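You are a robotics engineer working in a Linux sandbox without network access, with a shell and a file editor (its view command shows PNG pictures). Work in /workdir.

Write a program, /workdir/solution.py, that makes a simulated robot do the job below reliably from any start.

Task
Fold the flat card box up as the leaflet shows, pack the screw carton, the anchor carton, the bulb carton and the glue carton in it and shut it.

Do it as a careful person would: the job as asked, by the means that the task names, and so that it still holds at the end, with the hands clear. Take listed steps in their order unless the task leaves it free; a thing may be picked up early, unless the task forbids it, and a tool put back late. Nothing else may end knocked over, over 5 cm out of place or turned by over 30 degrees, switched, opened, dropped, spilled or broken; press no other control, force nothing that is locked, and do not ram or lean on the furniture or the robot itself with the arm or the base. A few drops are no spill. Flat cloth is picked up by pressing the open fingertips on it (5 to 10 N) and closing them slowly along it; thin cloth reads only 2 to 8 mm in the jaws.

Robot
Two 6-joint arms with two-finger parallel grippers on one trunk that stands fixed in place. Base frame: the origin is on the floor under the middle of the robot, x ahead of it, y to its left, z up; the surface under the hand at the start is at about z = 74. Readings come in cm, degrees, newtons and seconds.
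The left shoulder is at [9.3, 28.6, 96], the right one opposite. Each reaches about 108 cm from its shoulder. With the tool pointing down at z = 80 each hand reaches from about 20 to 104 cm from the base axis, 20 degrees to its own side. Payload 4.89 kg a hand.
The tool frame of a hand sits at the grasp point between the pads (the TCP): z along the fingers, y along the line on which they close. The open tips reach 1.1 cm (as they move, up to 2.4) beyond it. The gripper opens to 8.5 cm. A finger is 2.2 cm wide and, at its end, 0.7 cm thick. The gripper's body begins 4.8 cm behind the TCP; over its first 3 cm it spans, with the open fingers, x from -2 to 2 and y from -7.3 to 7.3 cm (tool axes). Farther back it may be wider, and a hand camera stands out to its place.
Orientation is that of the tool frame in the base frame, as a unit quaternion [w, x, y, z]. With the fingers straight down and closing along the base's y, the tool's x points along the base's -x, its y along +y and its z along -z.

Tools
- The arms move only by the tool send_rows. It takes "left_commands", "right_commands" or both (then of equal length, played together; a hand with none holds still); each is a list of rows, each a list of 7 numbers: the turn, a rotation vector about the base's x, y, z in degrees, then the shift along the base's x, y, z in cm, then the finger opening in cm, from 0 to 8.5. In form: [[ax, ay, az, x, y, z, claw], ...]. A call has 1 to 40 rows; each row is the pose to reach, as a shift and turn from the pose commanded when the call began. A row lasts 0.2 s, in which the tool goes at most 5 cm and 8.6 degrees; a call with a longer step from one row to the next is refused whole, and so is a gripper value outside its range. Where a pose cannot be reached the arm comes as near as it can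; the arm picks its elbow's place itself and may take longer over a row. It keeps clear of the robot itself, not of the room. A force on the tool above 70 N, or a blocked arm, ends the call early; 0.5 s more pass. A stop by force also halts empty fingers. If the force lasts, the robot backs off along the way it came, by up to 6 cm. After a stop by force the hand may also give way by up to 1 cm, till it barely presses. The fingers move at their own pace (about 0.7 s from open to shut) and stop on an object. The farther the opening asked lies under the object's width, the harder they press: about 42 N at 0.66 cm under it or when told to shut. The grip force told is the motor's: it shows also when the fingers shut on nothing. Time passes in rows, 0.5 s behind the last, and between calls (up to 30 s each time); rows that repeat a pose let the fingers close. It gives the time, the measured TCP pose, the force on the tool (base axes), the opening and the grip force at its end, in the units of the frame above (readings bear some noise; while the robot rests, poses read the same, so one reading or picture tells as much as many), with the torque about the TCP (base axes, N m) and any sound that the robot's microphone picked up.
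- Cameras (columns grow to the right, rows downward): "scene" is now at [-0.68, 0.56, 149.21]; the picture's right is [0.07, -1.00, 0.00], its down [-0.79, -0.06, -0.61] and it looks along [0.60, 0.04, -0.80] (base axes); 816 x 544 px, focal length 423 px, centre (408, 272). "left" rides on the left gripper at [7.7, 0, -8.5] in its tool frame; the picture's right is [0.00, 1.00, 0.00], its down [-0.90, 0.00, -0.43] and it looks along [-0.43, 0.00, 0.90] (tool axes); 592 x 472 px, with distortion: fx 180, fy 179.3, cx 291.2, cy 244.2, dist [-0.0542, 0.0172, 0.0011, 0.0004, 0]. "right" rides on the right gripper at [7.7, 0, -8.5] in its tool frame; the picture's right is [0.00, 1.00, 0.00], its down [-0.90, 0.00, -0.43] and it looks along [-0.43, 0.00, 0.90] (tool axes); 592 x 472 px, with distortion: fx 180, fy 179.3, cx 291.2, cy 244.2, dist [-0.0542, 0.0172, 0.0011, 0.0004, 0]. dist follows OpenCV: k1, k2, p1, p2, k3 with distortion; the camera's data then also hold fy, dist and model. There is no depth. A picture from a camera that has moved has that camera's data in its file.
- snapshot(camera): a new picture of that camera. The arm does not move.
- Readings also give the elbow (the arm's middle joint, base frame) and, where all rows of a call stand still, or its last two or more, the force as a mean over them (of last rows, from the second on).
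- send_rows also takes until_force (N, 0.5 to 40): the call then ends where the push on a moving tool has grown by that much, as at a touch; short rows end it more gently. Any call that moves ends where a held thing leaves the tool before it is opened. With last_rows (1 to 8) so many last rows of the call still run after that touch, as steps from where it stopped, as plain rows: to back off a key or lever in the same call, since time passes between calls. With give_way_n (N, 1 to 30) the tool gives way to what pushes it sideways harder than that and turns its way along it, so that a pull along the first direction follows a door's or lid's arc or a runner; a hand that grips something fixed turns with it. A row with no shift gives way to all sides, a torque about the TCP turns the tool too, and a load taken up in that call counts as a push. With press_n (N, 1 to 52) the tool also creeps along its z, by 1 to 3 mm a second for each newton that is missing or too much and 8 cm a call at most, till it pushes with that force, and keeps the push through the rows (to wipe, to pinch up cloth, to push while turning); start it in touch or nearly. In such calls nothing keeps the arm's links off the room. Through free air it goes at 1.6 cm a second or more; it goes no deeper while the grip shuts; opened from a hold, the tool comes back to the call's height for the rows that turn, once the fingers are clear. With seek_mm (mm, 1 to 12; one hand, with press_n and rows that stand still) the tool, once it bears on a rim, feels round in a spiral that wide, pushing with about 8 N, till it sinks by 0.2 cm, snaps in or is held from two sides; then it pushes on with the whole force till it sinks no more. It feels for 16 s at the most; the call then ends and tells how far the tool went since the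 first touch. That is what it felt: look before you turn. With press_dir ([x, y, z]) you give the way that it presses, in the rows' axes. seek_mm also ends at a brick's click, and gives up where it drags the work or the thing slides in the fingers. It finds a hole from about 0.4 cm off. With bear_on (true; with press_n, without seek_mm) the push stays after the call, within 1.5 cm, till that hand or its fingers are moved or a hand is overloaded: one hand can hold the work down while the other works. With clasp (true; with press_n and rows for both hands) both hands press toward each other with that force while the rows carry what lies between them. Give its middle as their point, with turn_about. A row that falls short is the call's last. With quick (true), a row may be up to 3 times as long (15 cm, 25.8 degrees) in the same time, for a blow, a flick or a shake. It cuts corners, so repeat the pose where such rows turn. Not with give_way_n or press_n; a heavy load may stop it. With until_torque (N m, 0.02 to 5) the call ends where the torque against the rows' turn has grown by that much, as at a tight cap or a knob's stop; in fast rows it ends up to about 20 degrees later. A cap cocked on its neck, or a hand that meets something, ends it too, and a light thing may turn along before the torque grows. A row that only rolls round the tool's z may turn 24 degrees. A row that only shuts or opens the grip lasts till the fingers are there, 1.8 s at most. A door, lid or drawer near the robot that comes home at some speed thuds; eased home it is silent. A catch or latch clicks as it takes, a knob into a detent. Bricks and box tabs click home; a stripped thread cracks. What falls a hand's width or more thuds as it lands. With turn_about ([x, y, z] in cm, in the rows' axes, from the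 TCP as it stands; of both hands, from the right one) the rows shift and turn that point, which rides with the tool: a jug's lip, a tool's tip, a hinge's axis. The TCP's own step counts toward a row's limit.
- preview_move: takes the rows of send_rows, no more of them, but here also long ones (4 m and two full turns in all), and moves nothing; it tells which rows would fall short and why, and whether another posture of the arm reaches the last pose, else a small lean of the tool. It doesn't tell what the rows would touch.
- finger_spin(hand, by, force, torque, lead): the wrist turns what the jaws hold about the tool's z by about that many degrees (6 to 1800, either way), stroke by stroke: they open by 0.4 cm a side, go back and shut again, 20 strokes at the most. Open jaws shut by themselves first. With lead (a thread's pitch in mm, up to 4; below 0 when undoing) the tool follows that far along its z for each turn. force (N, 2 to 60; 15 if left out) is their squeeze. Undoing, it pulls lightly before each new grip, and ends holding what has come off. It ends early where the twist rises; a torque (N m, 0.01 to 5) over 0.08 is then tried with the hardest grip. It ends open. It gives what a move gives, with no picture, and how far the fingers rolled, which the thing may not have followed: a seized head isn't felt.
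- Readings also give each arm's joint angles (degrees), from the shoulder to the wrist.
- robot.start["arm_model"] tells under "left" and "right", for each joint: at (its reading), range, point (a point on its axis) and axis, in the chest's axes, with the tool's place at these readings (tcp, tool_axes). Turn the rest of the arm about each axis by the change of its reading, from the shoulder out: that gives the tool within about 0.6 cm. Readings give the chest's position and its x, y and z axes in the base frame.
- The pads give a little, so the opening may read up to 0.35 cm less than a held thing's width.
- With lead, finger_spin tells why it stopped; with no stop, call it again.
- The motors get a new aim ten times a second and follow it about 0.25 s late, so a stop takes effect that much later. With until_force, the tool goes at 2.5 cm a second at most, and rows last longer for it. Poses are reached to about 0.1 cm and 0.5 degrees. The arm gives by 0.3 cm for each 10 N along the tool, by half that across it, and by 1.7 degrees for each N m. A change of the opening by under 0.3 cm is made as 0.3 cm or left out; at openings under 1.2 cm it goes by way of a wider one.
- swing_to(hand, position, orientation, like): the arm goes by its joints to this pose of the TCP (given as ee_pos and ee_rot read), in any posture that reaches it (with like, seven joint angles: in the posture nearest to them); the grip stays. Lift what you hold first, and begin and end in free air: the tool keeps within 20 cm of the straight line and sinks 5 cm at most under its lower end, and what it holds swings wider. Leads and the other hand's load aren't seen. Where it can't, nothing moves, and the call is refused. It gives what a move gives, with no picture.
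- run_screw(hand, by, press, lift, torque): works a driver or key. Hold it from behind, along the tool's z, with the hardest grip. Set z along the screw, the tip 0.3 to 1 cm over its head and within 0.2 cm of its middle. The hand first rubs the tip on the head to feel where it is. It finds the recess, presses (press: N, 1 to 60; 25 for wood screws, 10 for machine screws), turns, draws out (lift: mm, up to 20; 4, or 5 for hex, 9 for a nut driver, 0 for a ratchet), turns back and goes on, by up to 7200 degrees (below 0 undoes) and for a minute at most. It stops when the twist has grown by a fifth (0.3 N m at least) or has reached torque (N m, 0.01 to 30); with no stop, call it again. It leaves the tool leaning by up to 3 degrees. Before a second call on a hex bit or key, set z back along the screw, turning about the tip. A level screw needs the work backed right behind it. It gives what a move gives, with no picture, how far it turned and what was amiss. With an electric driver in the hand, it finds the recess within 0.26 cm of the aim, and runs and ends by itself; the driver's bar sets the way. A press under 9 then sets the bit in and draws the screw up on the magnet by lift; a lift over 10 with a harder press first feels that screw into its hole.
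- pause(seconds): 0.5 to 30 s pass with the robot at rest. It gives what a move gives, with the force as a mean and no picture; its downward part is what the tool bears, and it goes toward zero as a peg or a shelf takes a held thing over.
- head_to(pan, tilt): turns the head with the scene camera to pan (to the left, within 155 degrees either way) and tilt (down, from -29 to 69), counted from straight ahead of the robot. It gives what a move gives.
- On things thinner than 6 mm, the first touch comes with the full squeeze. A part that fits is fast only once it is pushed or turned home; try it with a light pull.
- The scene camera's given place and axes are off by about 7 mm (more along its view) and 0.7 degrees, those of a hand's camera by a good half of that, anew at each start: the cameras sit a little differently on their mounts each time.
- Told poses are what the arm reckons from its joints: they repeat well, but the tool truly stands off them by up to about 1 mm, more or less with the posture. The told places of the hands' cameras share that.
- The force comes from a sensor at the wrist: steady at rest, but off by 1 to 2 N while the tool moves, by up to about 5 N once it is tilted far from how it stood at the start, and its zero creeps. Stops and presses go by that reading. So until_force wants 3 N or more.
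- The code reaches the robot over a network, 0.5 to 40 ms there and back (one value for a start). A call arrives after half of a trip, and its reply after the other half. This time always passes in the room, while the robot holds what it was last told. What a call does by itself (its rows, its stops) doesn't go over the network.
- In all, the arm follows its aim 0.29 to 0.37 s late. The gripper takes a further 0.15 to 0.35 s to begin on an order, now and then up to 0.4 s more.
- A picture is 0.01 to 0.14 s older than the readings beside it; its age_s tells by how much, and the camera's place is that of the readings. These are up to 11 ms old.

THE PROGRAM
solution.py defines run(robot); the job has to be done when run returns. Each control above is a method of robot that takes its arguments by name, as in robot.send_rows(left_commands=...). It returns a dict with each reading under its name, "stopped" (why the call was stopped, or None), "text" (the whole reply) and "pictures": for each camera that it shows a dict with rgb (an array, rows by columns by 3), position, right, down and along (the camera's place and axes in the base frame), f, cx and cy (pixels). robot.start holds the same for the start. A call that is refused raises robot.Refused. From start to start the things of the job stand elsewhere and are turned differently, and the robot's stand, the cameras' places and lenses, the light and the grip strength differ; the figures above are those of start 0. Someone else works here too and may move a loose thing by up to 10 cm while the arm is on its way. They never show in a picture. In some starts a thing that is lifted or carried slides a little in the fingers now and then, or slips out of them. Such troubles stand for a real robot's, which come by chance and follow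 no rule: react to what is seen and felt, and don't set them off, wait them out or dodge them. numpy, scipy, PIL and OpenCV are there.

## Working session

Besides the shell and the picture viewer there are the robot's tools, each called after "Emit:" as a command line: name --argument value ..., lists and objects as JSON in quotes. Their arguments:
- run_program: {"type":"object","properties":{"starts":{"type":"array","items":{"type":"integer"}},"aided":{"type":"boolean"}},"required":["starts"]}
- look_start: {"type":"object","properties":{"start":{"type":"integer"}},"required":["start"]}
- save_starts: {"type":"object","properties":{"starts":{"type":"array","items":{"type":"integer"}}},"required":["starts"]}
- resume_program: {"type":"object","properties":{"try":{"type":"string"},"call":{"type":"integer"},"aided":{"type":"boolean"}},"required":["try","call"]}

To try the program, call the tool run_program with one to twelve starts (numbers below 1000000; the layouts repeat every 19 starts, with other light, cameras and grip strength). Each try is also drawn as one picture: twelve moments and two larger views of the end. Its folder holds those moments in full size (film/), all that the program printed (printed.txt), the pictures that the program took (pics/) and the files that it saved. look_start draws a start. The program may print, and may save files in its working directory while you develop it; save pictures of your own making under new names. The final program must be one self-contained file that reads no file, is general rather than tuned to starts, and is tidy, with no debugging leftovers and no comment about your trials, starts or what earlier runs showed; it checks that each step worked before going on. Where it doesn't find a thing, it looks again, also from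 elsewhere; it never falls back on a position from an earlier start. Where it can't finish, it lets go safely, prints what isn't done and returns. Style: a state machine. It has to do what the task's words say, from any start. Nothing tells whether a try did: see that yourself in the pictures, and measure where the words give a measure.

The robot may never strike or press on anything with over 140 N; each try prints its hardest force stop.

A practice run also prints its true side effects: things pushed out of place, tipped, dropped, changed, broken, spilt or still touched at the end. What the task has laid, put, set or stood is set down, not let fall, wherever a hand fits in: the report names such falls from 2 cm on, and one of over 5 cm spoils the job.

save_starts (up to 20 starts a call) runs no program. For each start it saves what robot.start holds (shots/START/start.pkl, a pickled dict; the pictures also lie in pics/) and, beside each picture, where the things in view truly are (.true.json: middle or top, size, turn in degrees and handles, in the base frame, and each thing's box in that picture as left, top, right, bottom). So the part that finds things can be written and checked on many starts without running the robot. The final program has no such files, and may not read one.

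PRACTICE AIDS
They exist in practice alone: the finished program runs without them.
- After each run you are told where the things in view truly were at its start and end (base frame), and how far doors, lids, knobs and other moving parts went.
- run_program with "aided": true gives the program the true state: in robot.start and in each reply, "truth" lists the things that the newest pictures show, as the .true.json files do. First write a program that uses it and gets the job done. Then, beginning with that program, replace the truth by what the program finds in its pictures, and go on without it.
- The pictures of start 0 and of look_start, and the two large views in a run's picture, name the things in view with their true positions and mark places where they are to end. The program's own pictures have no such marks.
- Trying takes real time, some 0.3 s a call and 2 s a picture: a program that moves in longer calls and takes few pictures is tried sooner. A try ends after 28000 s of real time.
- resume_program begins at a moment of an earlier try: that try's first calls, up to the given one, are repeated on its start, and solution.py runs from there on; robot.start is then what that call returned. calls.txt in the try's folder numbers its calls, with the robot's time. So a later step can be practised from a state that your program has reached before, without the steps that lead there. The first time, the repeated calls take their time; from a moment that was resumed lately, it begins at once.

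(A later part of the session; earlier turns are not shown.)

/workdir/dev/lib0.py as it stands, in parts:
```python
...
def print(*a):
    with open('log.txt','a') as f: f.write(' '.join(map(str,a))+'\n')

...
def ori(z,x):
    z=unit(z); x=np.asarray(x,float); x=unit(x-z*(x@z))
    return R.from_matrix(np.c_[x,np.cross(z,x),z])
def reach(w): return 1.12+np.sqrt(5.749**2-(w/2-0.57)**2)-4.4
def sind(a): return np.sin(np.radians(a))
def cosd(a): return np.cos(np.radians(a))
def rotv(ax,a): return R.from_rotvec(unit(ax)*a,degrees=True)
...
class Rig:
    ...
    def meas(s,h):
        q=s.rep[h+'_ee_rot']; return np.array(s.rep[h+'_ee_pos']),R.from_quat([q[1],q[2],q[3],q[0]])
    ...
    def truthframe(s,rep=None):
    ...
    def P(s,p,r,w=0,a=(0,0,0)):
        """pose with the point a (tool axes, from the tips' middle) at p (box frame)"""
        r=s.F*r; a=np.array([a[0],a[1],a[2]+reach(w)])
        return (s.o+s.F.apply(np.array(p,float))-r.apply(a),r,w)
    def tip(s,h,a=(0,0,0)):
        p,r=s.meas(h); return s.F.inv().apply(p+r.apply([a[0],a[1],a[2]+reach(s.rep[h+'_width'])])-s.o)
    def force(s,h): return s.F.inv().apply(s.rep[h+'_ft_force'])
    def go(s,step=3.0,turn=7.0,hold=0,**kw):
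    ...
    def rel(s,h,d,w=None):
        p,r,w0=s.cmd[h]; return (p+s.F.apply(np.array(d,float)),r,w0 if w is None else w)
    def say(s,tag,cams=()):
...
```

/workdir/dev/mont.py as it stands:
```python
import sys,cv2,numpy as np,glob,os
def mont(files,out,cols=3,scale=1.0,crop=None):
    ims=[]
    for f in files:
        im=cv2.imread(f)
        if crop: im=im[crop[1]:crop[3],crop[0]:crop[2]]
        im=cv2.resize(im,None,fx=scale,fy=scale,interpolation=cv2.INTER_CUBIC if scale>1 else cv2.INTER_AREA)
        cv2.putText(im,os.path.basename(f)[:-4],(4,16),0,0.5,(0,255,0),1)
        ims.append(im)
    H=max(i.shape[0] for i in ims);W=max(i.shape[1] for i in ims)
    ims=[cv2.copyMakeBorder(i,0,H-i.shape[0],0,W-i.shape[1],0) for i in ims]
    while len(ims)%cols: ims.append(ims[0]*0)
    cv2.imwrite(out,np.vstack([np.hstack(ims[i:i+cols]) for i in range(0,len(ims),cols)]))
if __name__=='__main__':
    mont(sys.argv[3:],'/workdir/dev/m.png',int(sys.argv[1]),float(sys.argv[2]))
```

Emit:
run_program --starts '[0]' --aided true

```text
start 0: the program ran to its end; ended at 56 s after 31 calls; force stops 0; side effects: kit box is still touched; picture: runs/007_start0/film.png
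truly, at the start (base frame, cm): flat card box middle [48.1, -4.9, 74.1], turned -175.0 degrees; screw carton middle [75.0, 27.9, 75.9], turned -90.0 degrees; flat card box inside top [48.2, -5.1, 74.3], turned -175.0 degrees; anchor carton middle [67.9, 27.5, 75.9], turned -87.0 degrees; bulb carton middle [60.7, 27.1, 76.2], turned -84.0 degrees; glue carton middle [53.5, 26.7, 75.8], turned -90.0 degrees; flat card box left side middle [59.8, -4.0, 74.1], turned to 0.0 degrees (shut 90.0, open 0.0); flat card box left back ear middle [60.8, -16.1, 74.1], turned to 0.0 degrees (shut 90.0, open 0.0); flat card box back wall middle [49.2, -17.1, 74.1], turned to -0.0 degrees (shut 90.0, open 0.0); box leaflet middle [78.6, -17.1, 87.3], turned -96.0 degrees; flat card box left front ear middle [58.8, 8.2, 74.1], turned to -0.0 degrees (shut 90.0, open 0.0); flat card box front wall middle [47.1, 7.2, 74.1], turned to -0.0 degrees (shut 90.0, open 0.0); flat card box left lid wing middle [60.8, -28.3, 74.1], turned to 0.0 degrees (shut 90.0, open 0.0); flat card box right side middle [36.5, -5.9, 74.1], turned to 0.0 degrees (shut 90.0, open 0.0); flat card box right back ear middle [37.5, -18.0, 74.1], turned to 0.0 degrees (shut 90.0, open 0.0); flat card box lid middle [50.1, -28.8, 74.1], turned to 0.0 degrees (shut 90.0, open 0.0)
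truly, at the end (base frame, cm): flat card box middle [48.6, -5.0, 74.1], turned -175.0 degrees; screw carton middle [75.0, 27.9, 75.9], turned -90.0 degrees; flat card box inside top [48.6, -5.2, 74.3], turned -175.0 degrees; anchor carton middle [67.9, 27.5, 75.9], turned -87.0 degrees; bulb carton middle [60.7, 27.1, 76.2], turned -84.0 degrees; glue carton middle [53.5, 26.7, 75.8], turned -90.0 degrees; flat card box left side middle [60.2, -3.9, 74.2], turned to 0.0 degrees (shut 90.0, open 0.0); flat card box right side middle [36.9, -6.1, 74.2], turned to 0.2 degrees (shut 90.0, open 0.0); flat card box left front ear middle [59.1, 8.3, 74.2], turned to 0.0 degrees (shut 90.0, open 0.0); flat card box front wall middle [47.4, 7.2, 74.2], turned to 0.0 degrees (shut 90.0, open 0.0); flat card box right back ear middle [38.0, -18.2, 74.2], turned to 0.0 degrees (shut 90.0, open 0.0); flat card box wall top middle [47.1, 10.1, 74.2], turned to -0.0 degrees (shut 90.0, open 0.0); flat card box right front ear middle [35.8, 6.1, 74.2], turned to 0.0 degrees (shut 90.0, open 0.0); flat card box left back ear middle [61.3, -16.0, 74.2], turned to 0.0 degrees (shut 90.0, open 0.0); flat card box back wall middle [49.7, -17.2, 74.2], turned to 0.0 degrees (shut 90.0, open 0.0); flat card box inner wall middle [46.9, 12.9, 74.2], turned to -0.0 degrees (shut 90.0, open 0.0)
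truly, parts that move: flat card box left side turns from 90 (shut) to 0 (open) degrees: 0 at the start, 0 to 0 on the way, 0 at the end; flat card box left back ear turns from 90 (shut) to 0 (open) degrees: 0 at the start, 0 to 0 on the way, 0 at the end; flat card box back wall turns from 90 (shut) to 0 (open) degrees: -0 at the start, -0 to -0 on the way, 0 at the end; flat card box left front ear turns from 90 (shut) to 0 (open) degrees: -0 at the start, -0 to -0 on the way, 0 at the end; flat card box front wall turns from 90 (shut) to 0 (open) degrees: -0 at the start, -0 to -0 on the way, 0 at the end; flat card box left lid wing turns from 90 (shut) to 0 (open) degrees: 0 at the start, 0 to 0 on the way, 0 at the end; flat card box right side turns from 90 (shut) to 0 (open) degrees: 0 at the start, 0 to 12.2 on the way, 0.2 at the end; flat card box right back ear turns from 90 (shut) to 0 (open) degrees: 0 at the start, 0 to 0 on the way, 0 at the end
```

```bash
/workdir/dev/L
```

```text
/workdir/runs/007_start0
05:37:32
frame [48.12 -4.94 74.  ] 4.71
lpress t=7.3 L(6.03,0.94,0.73)F(-8.7,6.0,39.2) R(-16.14,-1.97,1.03)F(-0.2,-0.2,-0.2) 
low t=11.2 L(6.05,0.94,0.73)F(-8.2,5.9,39.3) R(-12.05,-1.99,0.58)F(-1.1,-0.1,-0.5) 
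edge t=13.6 L(6.06,0.93,0.73)F(-7.9,5.8,38.9) R(-10.82,-1.92,0.68)F(-2.6,-0.5,2.2) 
6.04 [-13.7937194   -1.91026656   0.2665873 ]
arc2 t=15.8 L(6.07,0.93,0.73)F(-7.7,5.7,39.0) R(-10.87,-2.01,0.71)F(-0.8,-0.5,-0.7) 
arc4 t=18.1 L(6.07,0.93,0.73)F(-7.8,5.7,38.9) R(-10.78,-1.98,0.85)F(-1.0,-0.6,-1.2) 
arc8 t=20.3 L(6.08,0.93,0.73)F(-7.6,5.4,38.9) R(-10.75,-1.95,1.16)F(-0.6,-0.2,-1.4)  box[ 0.1 -0.1  0.1] y-175 t0
released t=22.1 L(6.08,0.93,0.73)F(-7.5,5.4,38.7) R(-13.14,-1.98,1.15)F(-0.4,-0.5,-0.3)  box[ 0.1 -0.1  0.1] y-175 t0
low t=23.6 L(6.09,0.93,0.73)F(-7.1,5.6,39.0) R(-12.07,-1.99,0.59)F(-0.2,-0.5,-0.3) 
edge t=26.4 L(6.09,0.92,0.73)F(-6.7,5.3,38.4) R(-10.41,-1.96,0.69)F(-2.6,-0.1,2.5) 
6.04 [-13.37853632  -1.94764659   0.2805652 ]
arc2 t=28.6 L(6.07,0.93,0.72)F(-6.8,5.2,38.5) R(-10.37,-1.94,0.71)F(-2.1,-0.7,1.7) 
arc4 t=30.9 L(6.08,0.93,0.72)F(-6.6,5.2,38.5) R(-10.33,-1.99,0.78)F(-0.4,-0.4,-0.8) 
arc8 t=33.1 L(6.08,0.93,0.72)F(-6.4,5.1,38.7) R(-10.28,-1.98,1.11)F(-0.5,-0.7,-0.9)  box[ 0.1 -0.1  0.1] y-175 t0
released t=35.0 L(6.08,0.93,0.72)F(-6.3,5.1,38.8) R(-12.58,-1.94,1.10)F(-0.3,-0.5,-0.9)  box[ 0.1 -0.1  0.1] y-175 t0
low t=39.7 L(6.11,0.93,0.72)F(-6.1,4.6,38.8) R(-16.07,-1.98,-0.02)F(-0.0,-0.2,-0.1) 
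edge t=42.5 L(6.26,0.95,0.75)F(-1.2,2.8,38.9) R(-15.01,-2.03,-0.04)F(-15.8,-1.5,2.6) 
0.0 [-13.90612018  -2.02589352  -0.05818433]
arc2 t=44.8 L(6.28,0.95,0.75)F(-0.7,2.6,38.4) R(-14.97,-2.06,-0.04)F(-14.0,-0.7,0.1) 
arc4 t=47.0 L(6.30,0.96,0.75)F(0.0,2.6,38.7) R(-14.93,-2.08,0.07)F(-14.5,-2.7,-1.0) 
arc8 t=49.2 L(6.31,0.95,0.75)F(0.3,3.0,38.5) R(-14.91,-2.06,0.39)F(-13.9,-3.1,-1.4) RS=5 box[ 0.4 -0.1  0.1] y-175 t0
arc20 t=51.5 L(6.35,0.94,0.73)F(0.6,2.9,38.1) R(-14.78,-2.07,1.05)F(-15.6,-2.9,-1.8) RS=12 box[ 0.4 -0.1  0.1] y-175 t0
arc40 t=53.7 L(6.38,0.95,0.73)F(1.0,2.7,38.6) R(-13.40,-1.95,2.43)F(-0.6,-0.3,-0.7)  box[ 0.5 -0.1  0.1] y-175 t0
released t=55.5 L(6.37,0.95,0.73)F(0.8,2.8,38.5) R(-15.73,-2.00,2.43)F(0.3,-0.3,-0.4)  box[ 0.5 -0.1  0.1] y-175 t0
```

```bash
cd /workdir; cat > dev/e1.py <<'E'
def run(robot):
    g=Rig(robot); g.truthframe()
    RL=rotv(X,-40)*ori([0,0,-1],[-1,0,0])
    RR=ori([0,0,-1],[-1,0,0]); a=(-1.1,0,0)
    aL=(0,0.75,0)
    g.go(left=g.P((0,5,8),RL),right=g.P((-16,-4,8),RR))
    g.go(left=g.P((0,5,0.35),RL,0,aL),right=g.P((-15,-3,1),RR,0,a))
    g.go(left=g.rel('left',(0,0,0)),hold=6,press_n=40,bear_on=True,press_dir=[0,0,-1]); g.say('lpress')
    for ang in (30,45,60):
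        rad=5.1-0.8
        g.go(right=[g.P((-16,-3,2),RR,0,a),g.P((-15,-3,0.03),RR,0,a)],hold=1)
        path=[g.P((-9.15-r,-3,0.03),RR,0,a) for r in (5.4,5.1,4.8,4.5,rad,rad)]
        path+=[g.P(np.array([-9.15,-3,0.15])+rotv(Y,t).apply([-rad,0,-0.12]),rotv(Y,t)*RR,0,a) for t in np.arange(3,ang+1,3)]
        g.go(right=path,hold=3)
        g.say(f'arc{ang}',['right'])
        g.go(right=g.rel('right',(-2,0,2)),step=0.7,hold=3); g.say('released',['right'])
        g.truthframe(g.last)
        if g.T['flat card box right side']['now']>10: break
    if g.T['flat card box right side']['now']<10: return
    g.go(right=[g.rel('right',(-2,0,2)),g.P((-17,-4,6),RR,0,a)])
    for ang in (70,90,105,120,135):
        d=np.array([-cosd(ang),0,sind(ang)]); n=np.array([-sind(ang),0,-cosd(ang)])
        p=np.array([-9.15,-4,0.15])+3.5*d+0.15*n
        r=rotv(Y,-max(0,100-ang))*RR
        g.go(right=[g.P((-15,-4,1.2),r,0,a),g.P((-12,-4,2.2),r,0,a),g.P(p,r,0,a)],step=1,hold=3); g.say(f'push{ang}',['right'])
        g.go(right=[g.P((-11,-4,3.5),r,0,a),g.P((-15,-4,3),r,0,a)],step=1.5,hold=3); g.say('released',['right'])
    g.rep=robot.pause(seconds=10); g.say('later',['right','scene'])
E
cat dev/lib0.py dev/e1.py > solution.py
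```

```text
(no output)
```

Emit:
run_program --starts '[0]' --aided true

```text
start 0: the program ran to its end; ended at 36 s after 18 calls; force stops 0; side effects: kit box is still touched; picture: runs/008_start0/film.png
truly, at the start (base frame, cm): flat card box middle [48.1, -4.9, 74.1], turned -175.0 degrees; screw carton middle [75.0, 27.9, 75.9], turned -90.0 degrees; flat card box inside top [48.2, -5.1, 74.3], turned -175.0 degrees; anchor carton middle [67.9, 27.5, 75.9], turned -87.0 degrees; bulb carton middle [60.7, 27.1, 76.2], turned -84.0 degrees; glue carton middle [53.5, 26.7, 75.8], turned -90.0 degrees; flat card box left side middle [59.8, -4.0, 74.1], turned to 0.0 degrees (shut 90.0, open 0.0); flat card box left back ear middle [60.8, -16.1, 74.1], turned to 0.0 degrees (shut 90.0, open 0.0); flat card box back wall middle [49.2, -17.1, 74.1], turned to -0.0 degrees (shut 90.0, open 0.0); box leaflet middle [78.6, -17.1, 87.3], turned -96.0 degrees; flat card box left front ear middle [58.8, 8.2, 74.1], turned to -0.0 degrees (shut 90.0, open 0.0); flat card box front wall middle [47.1, 7.2, 74.1], turned to -0.0 degrees (shut 90.0, open 0.0); flat card box left lid wing middle [60.8, -28.3, 74.1], turned to 0.0 degrees (shut 90.0, open 0.0); flat card box right side middle [36.5, -5.9, 74.1], turned to 0.0 degrees (shut 90.0, open 0.0); flat card box right back ear middle [37.5, -18.0, 74.1], turned to 0.0 degrees (shut 90.0, open 0.0); flat card box lid middle [50.1, -28.8, 74.1], turned to 0.0 degrees (shut 90.0, open 0.0)
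truly, at the end (base frame, cm): flat card box middle [48.7, -4.8, 74.1], turned -173.0 degrees; screw carton middle [75.0, 27.9, 75.9], turned -90.0 degrees; flat card box inside top [48.8, -5.0, 74.3], turned -173.0 degrees; anchor carton middle [67.9, 27.5, 75.9], turned -87.0 degrees; bulb carton middle [60.7, 27.1, 76.2], turned -84.0 degrees; glue carton middle [53.5, 26.7, 75.8], turned -90.0 degrees; flat card box front wall middle [47.3, 7.3, 74.2], turned to 0.1 degrees (shut 90.0, open 0.0); flat card box right side middle [37.1, -6.2, 74.2], turned to 0.5 degrees (shut 90.0, open 0.0); flat card box wall top middle [46.9, 10.2, 74.2], turned to -0.0 degrees (shut 90.0, open 0.0); flat card box inner wall middle [46.6, 13.0, 74.2], turned to -0.0 degrees (shut 90.0, open 0.0); flat card box right back ear middle [38.6, -18.3, 74.2], turned to 0.1 degrees (shut 90.0, open 0.0); flat card box left side middle [60.4, -3.4, 74.2], turned to 0.0 degrees (shut 90.0, open 0.0); flat card box right front ear middle [35.6, 5.9, 74.2], turned to 0.1 degrees (shut 90.0, open 0.0); flat card box left front ear middle [58.9, 8.8, 74.2], turned to 0.1 degrees (shut 90.0, open 0.0); flat card box back wall middle [50.2, -16.9, 74.2], turned to 0.0 degrees (shut 90.0, open 0.0); flat card box left back ear middle [61.8, -15.5, 74.2], turned to 0.0 degrees (shut 90.0, open 0.0)
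truly, parts that move: flat card box left side turns from 90 (shut) to 0 (open) degrees: 0 at the start, 0 to 0 on the way, 0 at the end; flat card box left back ear turns from 90 (shut) to 0 (open) degrees: 0 at the start, 0 to 0 on the way, 0 at the end; flat card box back wall turns from 90 (shut) to 0 (open) degrees: -0 at the start, -0 to -0 on the way, 0 at the end; flat card box left front ear turns from 90 (shut) to 0 (open) degrees: -0 at the start, -0 to 0.1 on the way, 0.1 at the end; flat card box front wall turns from 90 (shut) to 0 (open) degrees: -0 at the start, -0 to 0.1 on the way, 0.1 at the end; flat card box left lid wing turns from 90 (shut) to 0 (open) degrees: 0 at the start, 0 to 0 on the way, 0 at the end; flat card box right side turns from 90 (shut) to 0 (open) degrees: 0 at the start, 0 to 0.5 on the way, 0.5 at the end; flat card box right back ear turns from 90 (shut) to 0 (open) degrees: 0 at the start, 0 to 0.1 on the way, 0.1 at the end
```

```bash
/workdir/dev/L
```

```text
/workdir/runs/008_start0
05:39:28
frame [48.12 -4.94 74.  ] 4.71
lpress t=6.9 L(-0.05,4.44,0.47)F(-5.9,4.9,41.5) R(-16.15,-2.99,1.06)F(-0.1,-0.1,0.2) 
arc30 t=12.6 L(0.10,4.45,0.48)F(-1.4,5.7,41.0) R(-13.90,-2.99,2.77)F(1.5,1.1,1.3)  box[0.3 0.  0.1] y-175 t0
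released t=14.9 L(0.10,4.45,0.48)F(-1.4,5.5,40.7) R(-15.95,-2.92,4.77)F(1.5,1.1,1.4)  box[0.3 0.  0.1] y-175 t0
frame [48.4 -4.9 74. ] 5.49
arc45 t=22.3 L(0.00,4.47,0.48)F(1.6,6.2,40.2) R(-13.11,-2.97,3.89)F(2.1,1.9,2.1)  box[ 0.2 -0.   0.1] y-174 t0
released t=24.6 L(0.00,4.47,0.48)F(1.6,6.0,40.1) R(-15.14,-2.99,5.91)F(2.2,1.3,2.3)  box[ 0.2 -0.   0.1] y-174 t0
frame [48.58 -4.88 74.  ] 6.11
arc60 t=33.5 L(-0.03,4.50,0.49)F(3.7,6.6,39.8) R(-12.01,-2.98,4.78)F(2.8,1.5,2.9)  box[0.1 0.1 0.1] y-173 t0
released t=35.7 L(-0.04,4.49,0.49)F(3.8,6.2,39.5) R(-14.02,-2.96,6.78)F(2.7,1.9,2.9)  box[0.1 0.1 0.1] y-173 t0
frame [48.74 -4.8  74.  ] 6.88
```

```bash
cd /workdir; cat > dev/e1.py <<'E'
def run(robot):
    g=Rig(robot); g.truthframe()
    D=ori([0,0,-1],[-1,0,0])
    h='left'; u,v=-12,28
    g.go(left=g.P((u,v,8),D))
    for w,ax,t in [(0,Y,0),(0,Y,5),(0,Y,12),(0,Y,25),(0,Y,45),(0,Y,-12),(0,Y,-30),(0,X,-10),(0,X,-25),(0,X,-40),(0,X,-50),(0,X,25),(8.5,X,0),(8.5,X,-10),(8.5,X,-25),(8.5,X,-45),(4,X,0),(4,X,-25)]:
        r=rotv(ax,t)*D
        z=abs(sind(t))*(1.1 if ax is Y else w/2+0.75)
        g.go(left=[g.rel(h,(0,0,2)),g.P((u,v,z+2),r,w),g.P((u,v,z+0.3),r,w)],hold=1)
        g.go(left=g.P((u,v,z-1.5),r,w),step=0.08,until_force=4)
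        print(w,g.rep['left_width'],'XY'[ax is Y],t,'tip',round(g.tip(h)[2],2),'sharp',round(z,2),'diff',round(g.tip(h)[2]-z,2))
    g.go(left=[g.rel(h,(0,0,3)),g.P((-5,6,3),D),g.P((-5,6,0.6),D)],hold=1)
    g.go(left=g.P((-5,6,-1),D),step=0.08,until_force=4); g.say('card')
    # close look at the right finger tip and at the card's edge
    g.go(left=[g.P((-5,12,6),D,8.5),g.P((-5,6,12),rotv(X,-65)*ori([0,0,-1],[0,1,0]),8.5)])
    for r in (D,ori([0,0,-1],[0,-1,0])):
        g.go(right=g.P((-5,2,20),r,1.5)); g.go(right=g.P((-5,2,8),r,1.5),hold=2); g.say('look',['left'])
E
cat dev/lib0.py dev/e1.py > solution.py
```

```text
(no output)
```

Emit:
run_program --starts '[0]' --aided true

```text
start 0: the program ran to its end; ended at 90 s after 46 calls; force stops 0; side effects: none; picture: runs/009_start0/film.png
truly, at the start (base frame, cm): flat card box middle [48.1, -4.9, 74.1], turned -175.0 degrees; screw carton middle [75.0, 27.9, 75.9], turned -90.0 degrees; flat card box inside top [48.2, -5.1, 74.3], turned -175.0 degrees; anchor carton middle [67.9, 27.5, 75.9], turned -87.0 degrees; bulb carton middle [60.7, 27.1, 76.2], turned -84.0 degrees; glue carton middle [53.5, 26.7, 75.8], turned -90.0 degrees; flat card box left side middle [59.8, -4.0, 74.1], turned to 0.0 degrees (shut 90.0, open 0.0); flat card box left back ear middle [60.8, -16.1, 74.1], turned to 0.0 degrees (shut 90.0, open 0.0); flat card box back wall middle [49.2, -17.1, 74.1], turned to -0.0 degrees (shut 90.0, open 0.0); box leaflet middle [78.6, -17.1, 87.3], turned -96.0 degrees; flat card box left front ear middle [58.8, 8.2, 74.1], turned to -0.0 degrees (shut 90.0, open 0.0); flat card box front wall middle [47.1, 7.2, 74.1], turned to -0.0 degrees (shut 90.0, open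 0.0); flat card box left lid wing middle [60.8, -28.3, 74.1], turned to 0.0 degrees (shut 90.0, open 0.0); flat card box right side middle [36.5, -5.9, 74.1], turned to 0.0 degrees (shut 90.0, open 0.0); flat card box right back ear middle [37.5, -18.0, 74.1], turned to 0.0 degrees (shut 90.0, open 0.0); flat card box lid middle [50.1, -28.8, 74.1], turned to 0.0 degrees (shut 90.0, open 0.0)
truly, at the end (base frame, cm): flat card box middle [48.1, -4.9, 74.2], turned -175.0 degrees; screw carton middle [75.0, 27.9, 75.9], turned -90.0 degrees; flat card box inside top [48.2, -5.1, 74.3], turned -175.0 degrees; anchor carton middle [67.9, 27.5, 75.9], turned -87.0 degrees; bulb carton middle [60.7, 27.1, 76.2], turned -84.0 degrees; flat card box right side middle [36.5, -5.9, 74.2], turned to -0.0 degrees (shut 90.0, open 0.0); flat card box front wall middle [47.1, 7.2, 74.1], turned to 0.0 degrees (shut 90.0, open 0.0); flat card box right front ear middle [35.5, 6.3, 74.2], turned to 0.0 degrees (shut 90.0, open 0.0); flat card box wall top middle [46.9, 10.1, 74.1], turned to -0.0 degrees (shut 90.0, open 0.0); flat card box inner wall middle [46.7, 12.9, 74.1], turned to -0.0 degrees (shut 90.0, open 0.0); flat card box back wall middle [49.2, -17.1, 74.1], turned to -0.0 degrees (shut 90.0, open 0.0); flat card box right back ear middle [37.5, -18.0, 74.2], turned to 0.0 degrees (shut 90.0, open 0.0); flat card box left side middle [59.8, -4.0, 74.1], turned to -0.0 degrees (shut 90.0, open 0.0); flat card box left front ear middle [58.8, 8.2, 74.1], turned to -0.0 degrees (shut 90.0, open 0.0); flat card box left back ear middle [60.8, -16.1, 74.2], turned to 0.0 degrees (shut 90.0, open 0.0); flat card box lid middle [50.1, -28.8, 74.1], turned to 0.0 degrees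 (shut 90.0, open 0.0)
truly, parts that move: flat card box left side turns from 90 (shut) to 0 (open) degrees: 0 at the start, 0 to 0 on the way, -0 at the end; flat card box left back ear turns from 90 (shut) to 0 (open) degrees: 0 at the start, 0 to 0 on the way, 0 at the end; flat card box back wall turns from 90 (shut) to 0 (open) degrees: -0 at the start, -0 to -0 on the way, -0 at the end; flat card box left front ear turns from 90 (shut) to 0 (open) degrees: -0 at the start, -0 to -0 on the way, -0 at the end; flat card box front wall turns from 90 (shut) to 0 (open) degrees: -0 at the start, -0 to -0 on the way, 0 at the end; flat card box left lid wing turns from 90 (shut) to 0 (open) degrees: 0 at the start, 0 to 0 on the way, 0 at the end; flat card box right side turns from 90 (shut) to 0 (open) degrees: 0 at the start, 0 to 0 on the way, -0 at the end; flat card box right back ear turns from 90 (shut) to 0 (open) degrees: 0 at the start, 0 to 0 on the way, 0 at the end
```

```bash
/workdir/dev/L
```

```text
/workdir/runs/009_start0
05:41:15
frame [48.12 -4.94 74.  ] 4.71
0 0.0 Y 0 tip -0.08 sharp 0.0 diff -0.08
0 0.0 Y 5 tip 0.03 sharp 0.1 diff -0.07
0 0.0 Y 12 tip 0.15 sharp 0.23 diff -0.08
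0 0.0 Y 25 tip 0.42 sharp 0.46 diff -0.05
0 0.0 Y 45 tip 0.74 sharp 0.78 diff -0.04
0 0.0 Y -12 tip 0.16 sharp 0.23 diff -0.07
   ! 27.5 None ["left hand out of reach, approached as far as the arm can: row 3 (row 3: the arm would meet the robot's body; short by 0.1 cm and 4.0 degrees)"]
0 0.0 Y -30 tip 2.29 sharp 0.55 diff 1.74
0 0.0 X -10 tip 0.0 sharp 0.13 diff -0.13
0 0.0 X -25 tip 0.12 sharp 0.32 diff -0.2
   ! 38.6 None ["left hand out of reach, approached as far as the arm can: row 3 (row 3: the arm would meet the robot's body; short by 0.2 cm and 5.0 degrees)"]
0 0.0 X -40 tip 2.16 sharp 0.48 diff 1.68
   ! 41.3 None ["left hand out of reach, approached as far as the arm can: row 2 (row 2: the arm would meet the robot's body; short by 0.5 cm and 4.0 degrees)"]
0 0.0 X -50 tip 4.0 sharp 0.57 diff 3.43
0 0.0 X 25 tip 0.12 sharp 0.32 diff -0.2
8.5 8.52 X 0 tip -0.05 sharp 0.0 diff -0.05
8.5 8.52 X -10 tip 0.76 sharp 0.87 diff -0.11
8.5 8.52 X -25 tip 1.91 sharp 2.11 diff -0.21
   ! 61.7 None ["left hand out of reach, approached as far as the arm can: row 3 (row 3: the arm would meet the robot's body; short by 0.3 cm and 5.0 degrees)"]
8.5 8.52 X -45 tip 4.6 sharp 3.54 diff 1.07
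4 3.96 X 0 tip -0.06 sharp 0.0 diff -0.06
4 3.96 X -25 tip 1.01 sharp 1.16 diff -0.15
card t=76.8 L(-4.99,5.98,0.22)F(-0.0,-0.1,0.3) R(6.60,-5.63,23.42)F(0.1,0.1,-0.3) 
look t=84.9 L(-4.96,6.02,12.05)F(0.4,5.6,-1.8) R(-5.01,2.03,7.96)F(-0.0,-0.3,-0.3)  box[-0.   0.   0.2] y-175 t0
look t=89.9 L(-4.96,6.02,12.05)F(0.3,5.8,-1.9) R(-5.04,2.07,7.97)F(0.2,0.3,-0.3)  box[-0.   0.   0.2] y-175 t0
```

```bash
cd /workdir; python3 -c "
import sys,glob; sys.path.insert(0,'dev')
from mont import *
mont(sorted(glob.glob('runs/009_start0/pics/*left.png'))[-2:],'dev/m.png',2,3,(150,60,450,330))"
```

```text
(no output)
```

View /workdir/dev/m.png

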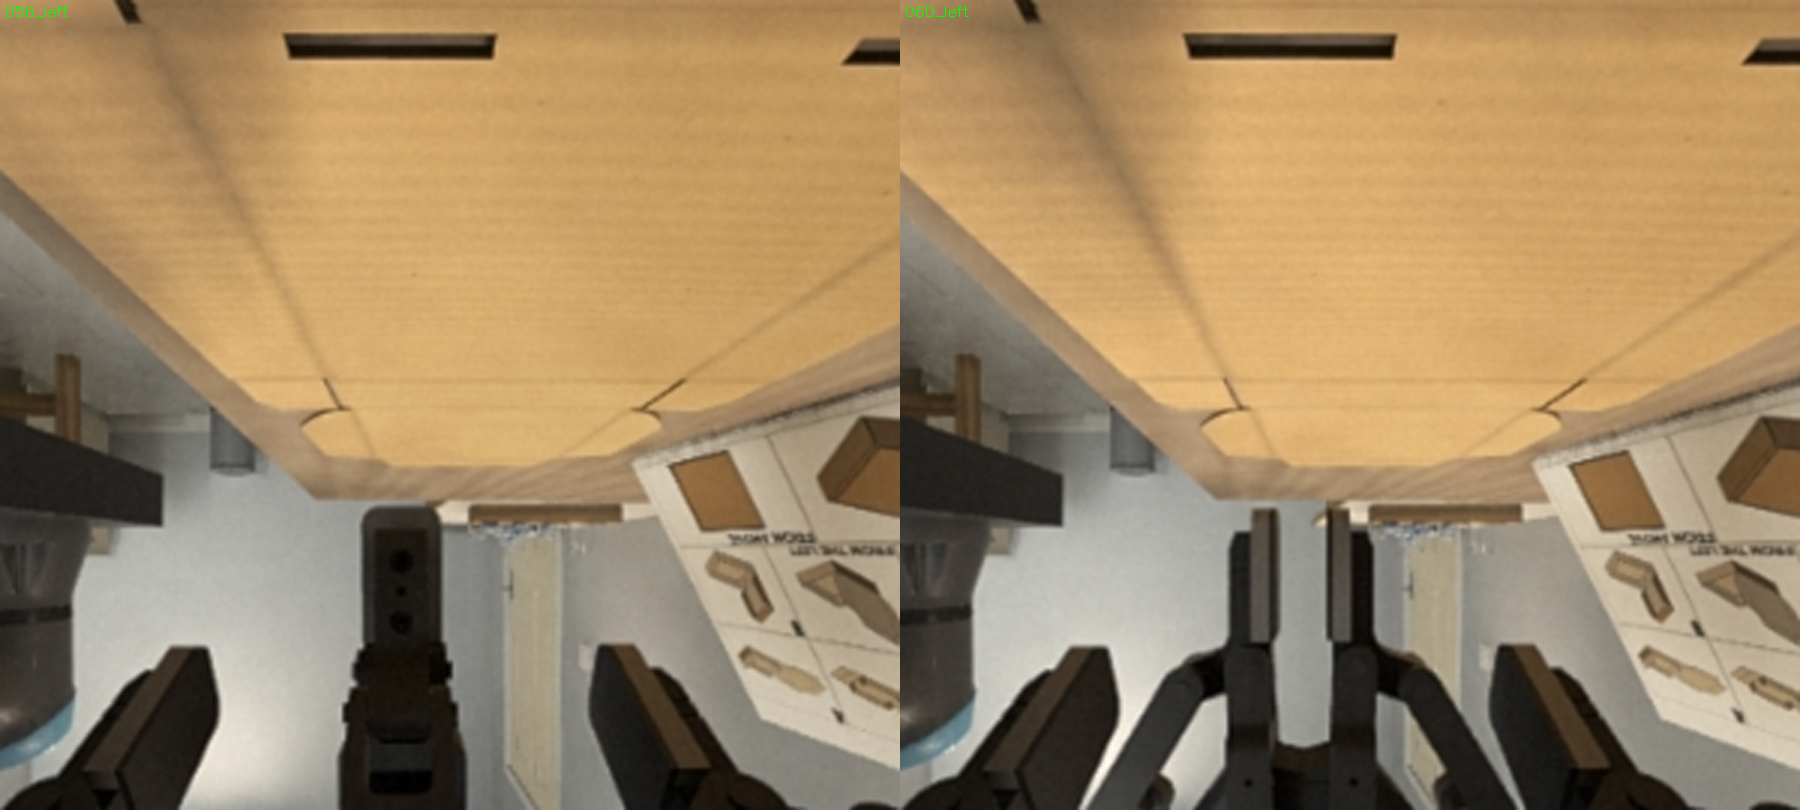

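```bash
cd /workdir; sed -i 's/return 1.12+np.sqrt/return 1.05+np.sqrt/' dev/lib0.py; cat > dev/e1.py <<'E'
def run(robot):
    g=Rig(robot); g.truthframe()
    RL=rotv(X,-35)*ori([0,0,-1],[0,1,0])
    RR=ori([0,0,-1],[-1,0,0]); a=(-1.1,0,0)
    aL=(1.1,0,0)
    g.go(left=g.P((3,4,8),RL),right=g.P((-16,-4,8),RR))
    g.go(left=g.P((3,4,0.35),RL,0,aL),right=g.P((-15,-3,1),RR,0,a))
    g.go(left=g.rel('left',(0,0,0)),hold=6,press_n=40,bear_on=True,press_dir=[0,0,-1]); g.say('lpress')
    for ang,pre in ((25,0.8),(40,0.6),(55,0.8)):
        rad=5.1-pre
        g.go(right=[g.P((-16,-3,2),RR,0,a),g.P((-15,-3,-0.06),RR,0,a)],hold=1)
        path=[g.P((-9.15-r,-3,-0.06),RR,0,a) for r in (5.4,5.1,4.8,4.6,rad,rad,rad)]
        g.go(right=path); g.say('edge')
        path=[g.P(np.array([-9.15,-3,0.15])+rotv(Y,t).apply([-rad,0,-0.21]),rotv(Y,t)*RR,0,a) for t in [.5,1,1.5,2,2.5,3,4,5,6,8,10,*np.arange(13,ang+1,3)]]
        g.go(right=path,hold=3)
        g.say(f'arc{ang}',['right'])
        g.go(right=g.rel('right',(-2,0,2)),step=0.5,hold=3); g.say('released',['right'])
        g.truthframe(g.last)
        if g.T['flat card box right side']['now']>10: break
    if g.T['flat card box right side']['now']<10: return
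    g.go(right=[g.rel('right',(-2,0,2)),g.P((-17,-4,6),RR,0,a)])
    for ang in (70,90,105,120,135):
        d=np.array([-cosd(ang),0,sind(ang)]); n=np.array([-sind(ang),0,-cosd(ang)])
        p=np.array([-9.15,-4,0.15])+3.5*d+0.15*n
        r=rotv(Y,-max(0,105-ang))*RR
        g.go(right=[g.P((-15,-4,1.4),r,0,a),g.P((-12,-4,2.2),r,0,a),g.P(p,r,0,a)],step=1,hold=3); g.say(f'push{ang}',['right'])
        g.go(right=[g.P((-11,-4,3.5),r,0,a),g.P((-15,-4,3),r,0,a)],step=1.5,hold=3); g.say('released',['right'])
    g.rep=robot.pause(seconds=10); g.say('later',['right','scene'])
E
cat dev/lib0.py dev/e1.py > solution.py
```

```text
(no output)
```

Emit:
run_program --starts '[0]' --aided true

```text
start 0: the program ran to its end; ended at 42 s after 21 calls; force stops 0; side effects: kit box is still touched; picture: runs/010_start0/film.png
truly, at the start (base frame, cm): flat card box middle [48.1, -4.9, 74.1], turned -175.0 degrees; screw carton middle [75.0, 27.9, 75.9], turned -90.0 degrees; flat card box inside top [48.2, -5.1, 74.3], turned -175.0 degrees; anchor carton middle [67.9, 27.5, 75.9], turned -87.0 degrees; bulb carton middle [60.7, 27.1, 76.2], turned -84.0 degrees; glue carton middle [53.5, 26.7, 75.8], turned -90.0 degrees; flat card box left side middle [59.8, -4.0, 74.1], turned to 0.0 degrees (shut 90.0, open 0.0); flat card box left back ear middle [60.8, -16.1, 74.1], turned to 0.0 degrees (shut 90.0, open 0.0); flat card box back wall middle [49.2, -17.1, 74.1], turned to -0.0 degrees (shut 90.0, open 0.0); box leaflet middle [78.6, -17.1, 87.3], turned -96.0 degrees; flat card box left front ear middle [58.8, 8.2, 74.1], turned to -0.0 degrees (shut 90.0, open 0.0); flat card box front wall middle [47.1, 7.2, 74.1], turned to -0.0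 degrees (shut 90.0, open 0.0); flat card box left lid wing middle [60.8, -28.3, 74.1], turned to 0.0 degrees (shut 90.0, open 0.0); flat card box right side middle [36.5, -5.9, 74.1], turned to 0.0 degrees (shut 90.0, open 0.0); flat card box right back ear middle [37.5, -18.0, 74.1], turned to 0.0 degrees (shut 90.0, open 0.0); flat card box lid middle [50.1, -28.8, 74.1], turned to 0.0 degrees (shut 90.0, open 0.0)
truly, at the end (base frame, cm): flat card box middle [48.7, -4.9, 74.1], turned -174.0 degrees; screw carton middle [75.0, 27.9, 75.9], turned -90.0 degrees; flat card box inside top [48.7, -5.1, 74.3], turned -174.0 degrees; anchor carton middle [67.9, 27.5, 75.9], turned -87.0 degrees; bulb carton middle [60.7, 27.1, 76.2], turned -84.0 degrees; glue carton middle [53.5, 26.7, 75.8], turned -90.0 degrees; flat card box right side middle [37.0, -6.2, 74.1], turned to -0.0 degrees (shut 90.0, open 0.0); flat card box front wall middle [47.4, 7.2, 74.2], turned to 0.0 degrees (shut 90.0, open 0.0); flat card box left side middle [60.3, -3.7, 74.2], turned to 0.0 degrees (shut 90.0, open 0.0); flat card box wall top middle [47.1, 10.1, 74.2], turned to -0.0 degrees (shut 90.0, open 0.0); flat card box left front ear middle [59.0, 8.5, 74.2], turned to 0.0 degrees (shut 90.0, open 0.0); flat card box right back ear middle [38.3, -18.3, 74.2], turned to 0.0 degrees (shut 90.0, open 0.0); flat card box inner wall middle [46.8, 12.9, 74.2], turned to -0.0 degrees (shut 90.0, open 0.0); flat card box right front ear middle [35.7, 6.0, 74.2], turned to 0.0 degrees (shut 90.0, open 0.0); flat card box back wall middle [49.9, -17.1, 74.1], turned to 0.0 degrees (shut 90.0, open 0.0); flat card box left back ear middle [61.6, -15.8, 74.2], turned to 0.0 degrees (shut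 90.0, open 0.0)
truly, parts that move: flat card box left side turns from 90 (shut) to 0 (open) degrees: 0 at the start, 0 to 0 on the way, 0 at the end; flat card box left back ear turns from 90 (shut) to 0 (open) degrees: 0 at the start, 0 to 0 on the way, 0 at the end; flat card box back wall turns from 90 (shut) to 0 (open) degrees: -0 at the start, -0 to -0 on the way, 0 at the end; flat card box left front ear turns from 90 (shut) to 0 (open) degrees: -0 at the start, -0 to -0 on the way, 0 at the end; flat card box front wall turns from 90 (shut) to 0 (open) degrees: -0 at the start, -0 to 0.1 on the way, 0 at the end; flat card box left lid wing turns from 90 (shut) to 0 (open) degrees: 0 at the start, 0 to 0 on the way, 0 at the end; flat card box right side turns from 90 (shut) to 0 (open) degrees: 0 at the start, 0 to 0.5 on the way, -0 at the end; flat card box right back ear turns from 90 (shut) to 0 (open) degrees: 0 at the start, 0 to 0 on the way, 0 at the end
```

```bash
/workdir/dev/L
```

```text
/workdir/runs/010_start0
05:43:33
frame [48.12 -4.94 74.  ] 4.71
lpress t=7.2 L(3.01,3.05,0.87)F(-8.4,4.8,38.6) R(-16.15,-2.96,1.00)F(-0.1,-0.3,-0.3) 
edge t=10.6 L(3.13,3.12,0.85)F(-5.0,6.3,39.5) R(-15.08,-3.04,0.01)F(-14.7,-1.8,6.1) 
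arc25 t=15.0 L(3.21,3.14,0.84)F(-3.5,6.5,39.3) R(-14.21,-2.96,2.28)F(1.2,0.8,0.8)  box[0.3 0.  0.1] y-175 t0
released t=17.5 L(3.21,3.14,0.84)F(-3.7,6.4,39.2) R(-16.18,-2.92,4.26)F(1.3,1.1,1.3)  box[0.3 0.  0.1] y-175 t0
frame [48.4  -4.92 74.  ] 5.35
edge t=21.3 L(2.98,3.10,0.84)F(-2.6,6.4,38.9) R(-15.29,-3.02,0.02)F(-14.4,-0.4,5.6) 
arc40 t=26.8 L(3.01,3.09,0.85)F(-2.5,5.6,38.8) R(-13.60,-2.95,3.63)F(1.9,1.3,1.8)  box[0.1 0.  0.1] y-174 t0
released t=29.2 L(3.01,3.10,0.84)F(-2.4,6.1,39.0) R(-15.62,-2.94,5.58)F(1.8,1.1,1.5)  box[0.1 0.  0.1] y-174 t0
frame [48.5 -4.9 74. ] 5.49
edge t=33.5 L(2.97,3.07,0.88)F(-0.2,5.4,38.1) R(-15.24,-3.01,0.04)F(-18.9,-1.0,7.1) 
arc55 t=39.9 L(3.03,3.05,0.88)F(1.1,5.0,38.5) R(-12.50,-2.95,4.48)F(2.3,1.8,2.8)  box[ 0.2 -0.   0.1] y-174 t0
released t=42.4 L(3.03,3.06,0.87)F(1.1,5.2,38.3) R(-14.48,-2.91,6.45)F(2.6,2.0,2.5)  box[ 0.2 -0.   0.1] y-174 t0
frame [48.68 -4.94 74.  ] 6.09
```

```bash
cd /workdir; cat > dev/e1.py <<'E'
def run(robot):
    g=Rig(robot); g.truthframe()
    RL=rotv(X,-35)*ori([0,0,-1],[0,1,0])
    RR=ori([0,0,-1],[-1,0,0]); a=(-1.1,0,0)
    aL=(1.1,0,0)
    g.go(left=g.P((5,1,8),RL),right=g.P((-16,-4,8),RR))
    g.go(left=g.P((5,1,0.35),RL,0,aL),right=g.P((-15,-1,1),RR,0,a))
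    g.go(left=g.rel('left',(0,0,0)),hold=6,press_n=40,bear_on=True,press_dir=[0,0,-1]); g.say('lpress')
    RP=ori([0,0,-1],[0,-1,0]); sy=np.sign(-RP.apply(Y)[0])
    for name,r0,w,an,k,z0 in (('vert',RR,0,a,0,0),('rot',RR,0,a,1,0),('out3',rotv(Y,-3)*RR,0,a,0,0.11),('pad',RP,6,(0,sy*3,0),0,0),('pad-15',rotv(Y,-15)*RP,6,(0,sy*3,0),0,0.1)):
        rad=5.1-0.7; print(name)
        g.go(right=[g.P((-16,-1,2),r0,w,an),g.P((-15,-1,0.5),r0,w,an)],hold=2); f0=g.force('right')
        path=[g.P((-9.15-r,-1,z0),r0,w,an) for r in (5.6,5.6,5.4,5.1,4.8,4.6,rad,rad,rad)]
        g.go(right=path)
        last=0
        for ang in (0,1.5,3,5,8,12,18,26):
            g.go(right=[g.P(np.array([-9.15,-1,0.15])+rotv(Y,t).apply([-rad,0,z0-0.15]),rotv(Y,k*t)*r0,w,an) for t in np.linspace(last,ang,4)[1:]],hold=2); last=ang
            rep=robot.snapshot(camera='right'); T={t['name']:t for t in rep['truth']}; s=T['flat card box right side']
            print(' ',ang,g.tip('right',an).round(2),(g.force('right')-f0).round(1),'lean',round(np.degrees(-(g.F.inv()*g.meas('right')[1]).apply(Z)[0]),1),g.rep['right_width'],'RS',s['now'],s['pivot'])
            if abs((g.force('right')-f0)[0])<1.5: break
        g.go(right=g.rel('right',(-2,0,2)),step=1,hold=1); g.say('released',['right'])
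        g.truthframe(g.last)
E
cat dev/lib0.py dev/e1.py > solution.py
```

```text
(no output)
```

Emit:
run_program --starts '[0]' --aided true

```text
start 0: the program ran to its end; ended at 99 s after 97 calls; force stops 0; side effects: kit box is still touched; picture: runs/011_start0/film.png
truly, at the start (base frame, cm): flat card box middle [48.1, -4.9, 74.1], turned -175.0 degrees; screw carton middle [75.0, 27.9, 75.9], turned -90.0 degrees; flat card box inside top [48.2, -5.1, 74.3], turned -175.0 degrees; anchor carton middle [67.9, 27.5, 75.9], turned -87.0 degrees; bulb carton middle [60.7, 27.1, 76.2], turned -84.0 degrees; glue carton middle [53.5, 26.7, 75.8], turned -90.0 degrees; flat card box left side middle [59.8, -4.0, 74.1], turned to 0.0 degrees (shut 90.0, open 0.0); flat card box left back ear middle [60.8, -16.1, 74.1], turned to 0.0 degrees (shut 90.0, open 0.0); flat card box back wall middle [49.2, -17.1, 74.1], turned to -0.0 degrees (shut 90.0, open 0.0); box leaflet middle [78.6, -17.1, 87.3], turned -96.0 degrees; flat card box left front ear middle [58.8, 8.2, 74.1], turned to -0.0 degrees (shut 90.0, open 0.0); flat card box front wall middle [47.1, 7.2, 74.1], turned to -0.0 degrees (shut 90.0, open 0.0); flat card box left lid wing middle [60.8, -28.3, 74.1], turned to 0.0 degrees (shut 90.0, open 0.0); flat card box right side middle [36.5, -5.9, 74.1], turned to 0.0 degrees (shut 90.0, open 0.0); flat card box right back ear middle [37.5, -18.0, 74.1], turned to 0.0 degrees (shut 90.0, open 0.0); flat card box lid middle [50.1, -28.8, 74.1], turned to 0.0 degrees (shut 90.0, open 0.0)
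truly, at the end (base frame, cm): flat card box middle [48.7, -5.0, 74.1], turned -174.0 degrees; screw carton middle [75.0, 27.9, 75.9], turned -90.0 degrees; flat card box inside top [48.7, -5.2, 74.3], turned -174.0 degrees; anchor carton middle [67.9, 27.5, 75.9], turned -87.0 degrees; bulb carton middle [60.7, 27.1, 76.2], turned -84.0 degrees; glue carton middle [53.5, 26.7, 75.8], turned -90.0 degrees; flat card box right side middle [37.1, -6.3, 74.5], turned to 8.0 degrees (shut 90.0, open 0.0); flat card box left side middle [60.4, -3.8, 74.2], turned to 0.0 degrees (shut 90.0, open 0.0); flat card box front wall middle [47.4, 7.1, 74.2], turned to 0.0 degrees (shut 90.0, open 0.0); flat card box right back ear middle [38.4, -18.4, 74.5], turned to 0.0 degrees (shut 90.0, open 0.0); flat card box left front ear middle [59.1, 8.4, 74.2], turned to 0.1 degrees (shut 90.0, open 0.0); flat card box right front ear middle [35.8, 5.9, 74.5], turned to 0.0 degrees (shut 90.0, open 0.0); flat card box wall top middle [47.1, 10.0, 74.2], turned to -0.0 degrees (shut 90.0, open 0.0); flat card box back wall middle [50.0, -17.2, 74.1], turned to 0.0 degrees (shut 90.0, open 0.0); flat card box left back ear middle [61.6, -15.9, 74.2], turned to 0.0 degrees (shut 90.0, open 0.0); flat card box inner wall middle [46.8, 12.8, 74.2], turned to -0.0 degrees (shut 90.0, open 0.0)
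truly, parts that move: flat card box left side turns from 90 (shut) to 0 (open) degrees: 0 at the start, 0 to 0 on the way, 0 at the end; flat card box left back ear turns from 90 (shut) to 0 (open) degrees: 0 at the start, 0 to 0 on the way, 0 at the end; flat card box back wall turns from 90 (shut) to 0 (open) degrees: -0 at the start, -0 to -0 on the way, 0 at the end; flat card box left front ear turns from 90 (shut) to 0 (open) degrees: -0 at the start, -0 to 0.1 on the way, 0.1 at the end; flat card box front wall turns from 90 (shut) to 0 (open) degrees: -0 at the start, -0 to -0 on the way, 0 at the end; flat card box left lid wing turns from 90 (shut) to 0 (open) degrees: 0 at the start, 0 to 0 on the way, 0 at the end; flat card box right side turns from 90 (shut) to 0 (open) degrees: 0 at the start, 0 to 24.5 on the way, 8 at the end; flat card box right back ear turns from 90 (shut) to 0 (open) degrees: 0 at the start, 0 to 0 on the way, 0 at the end
```

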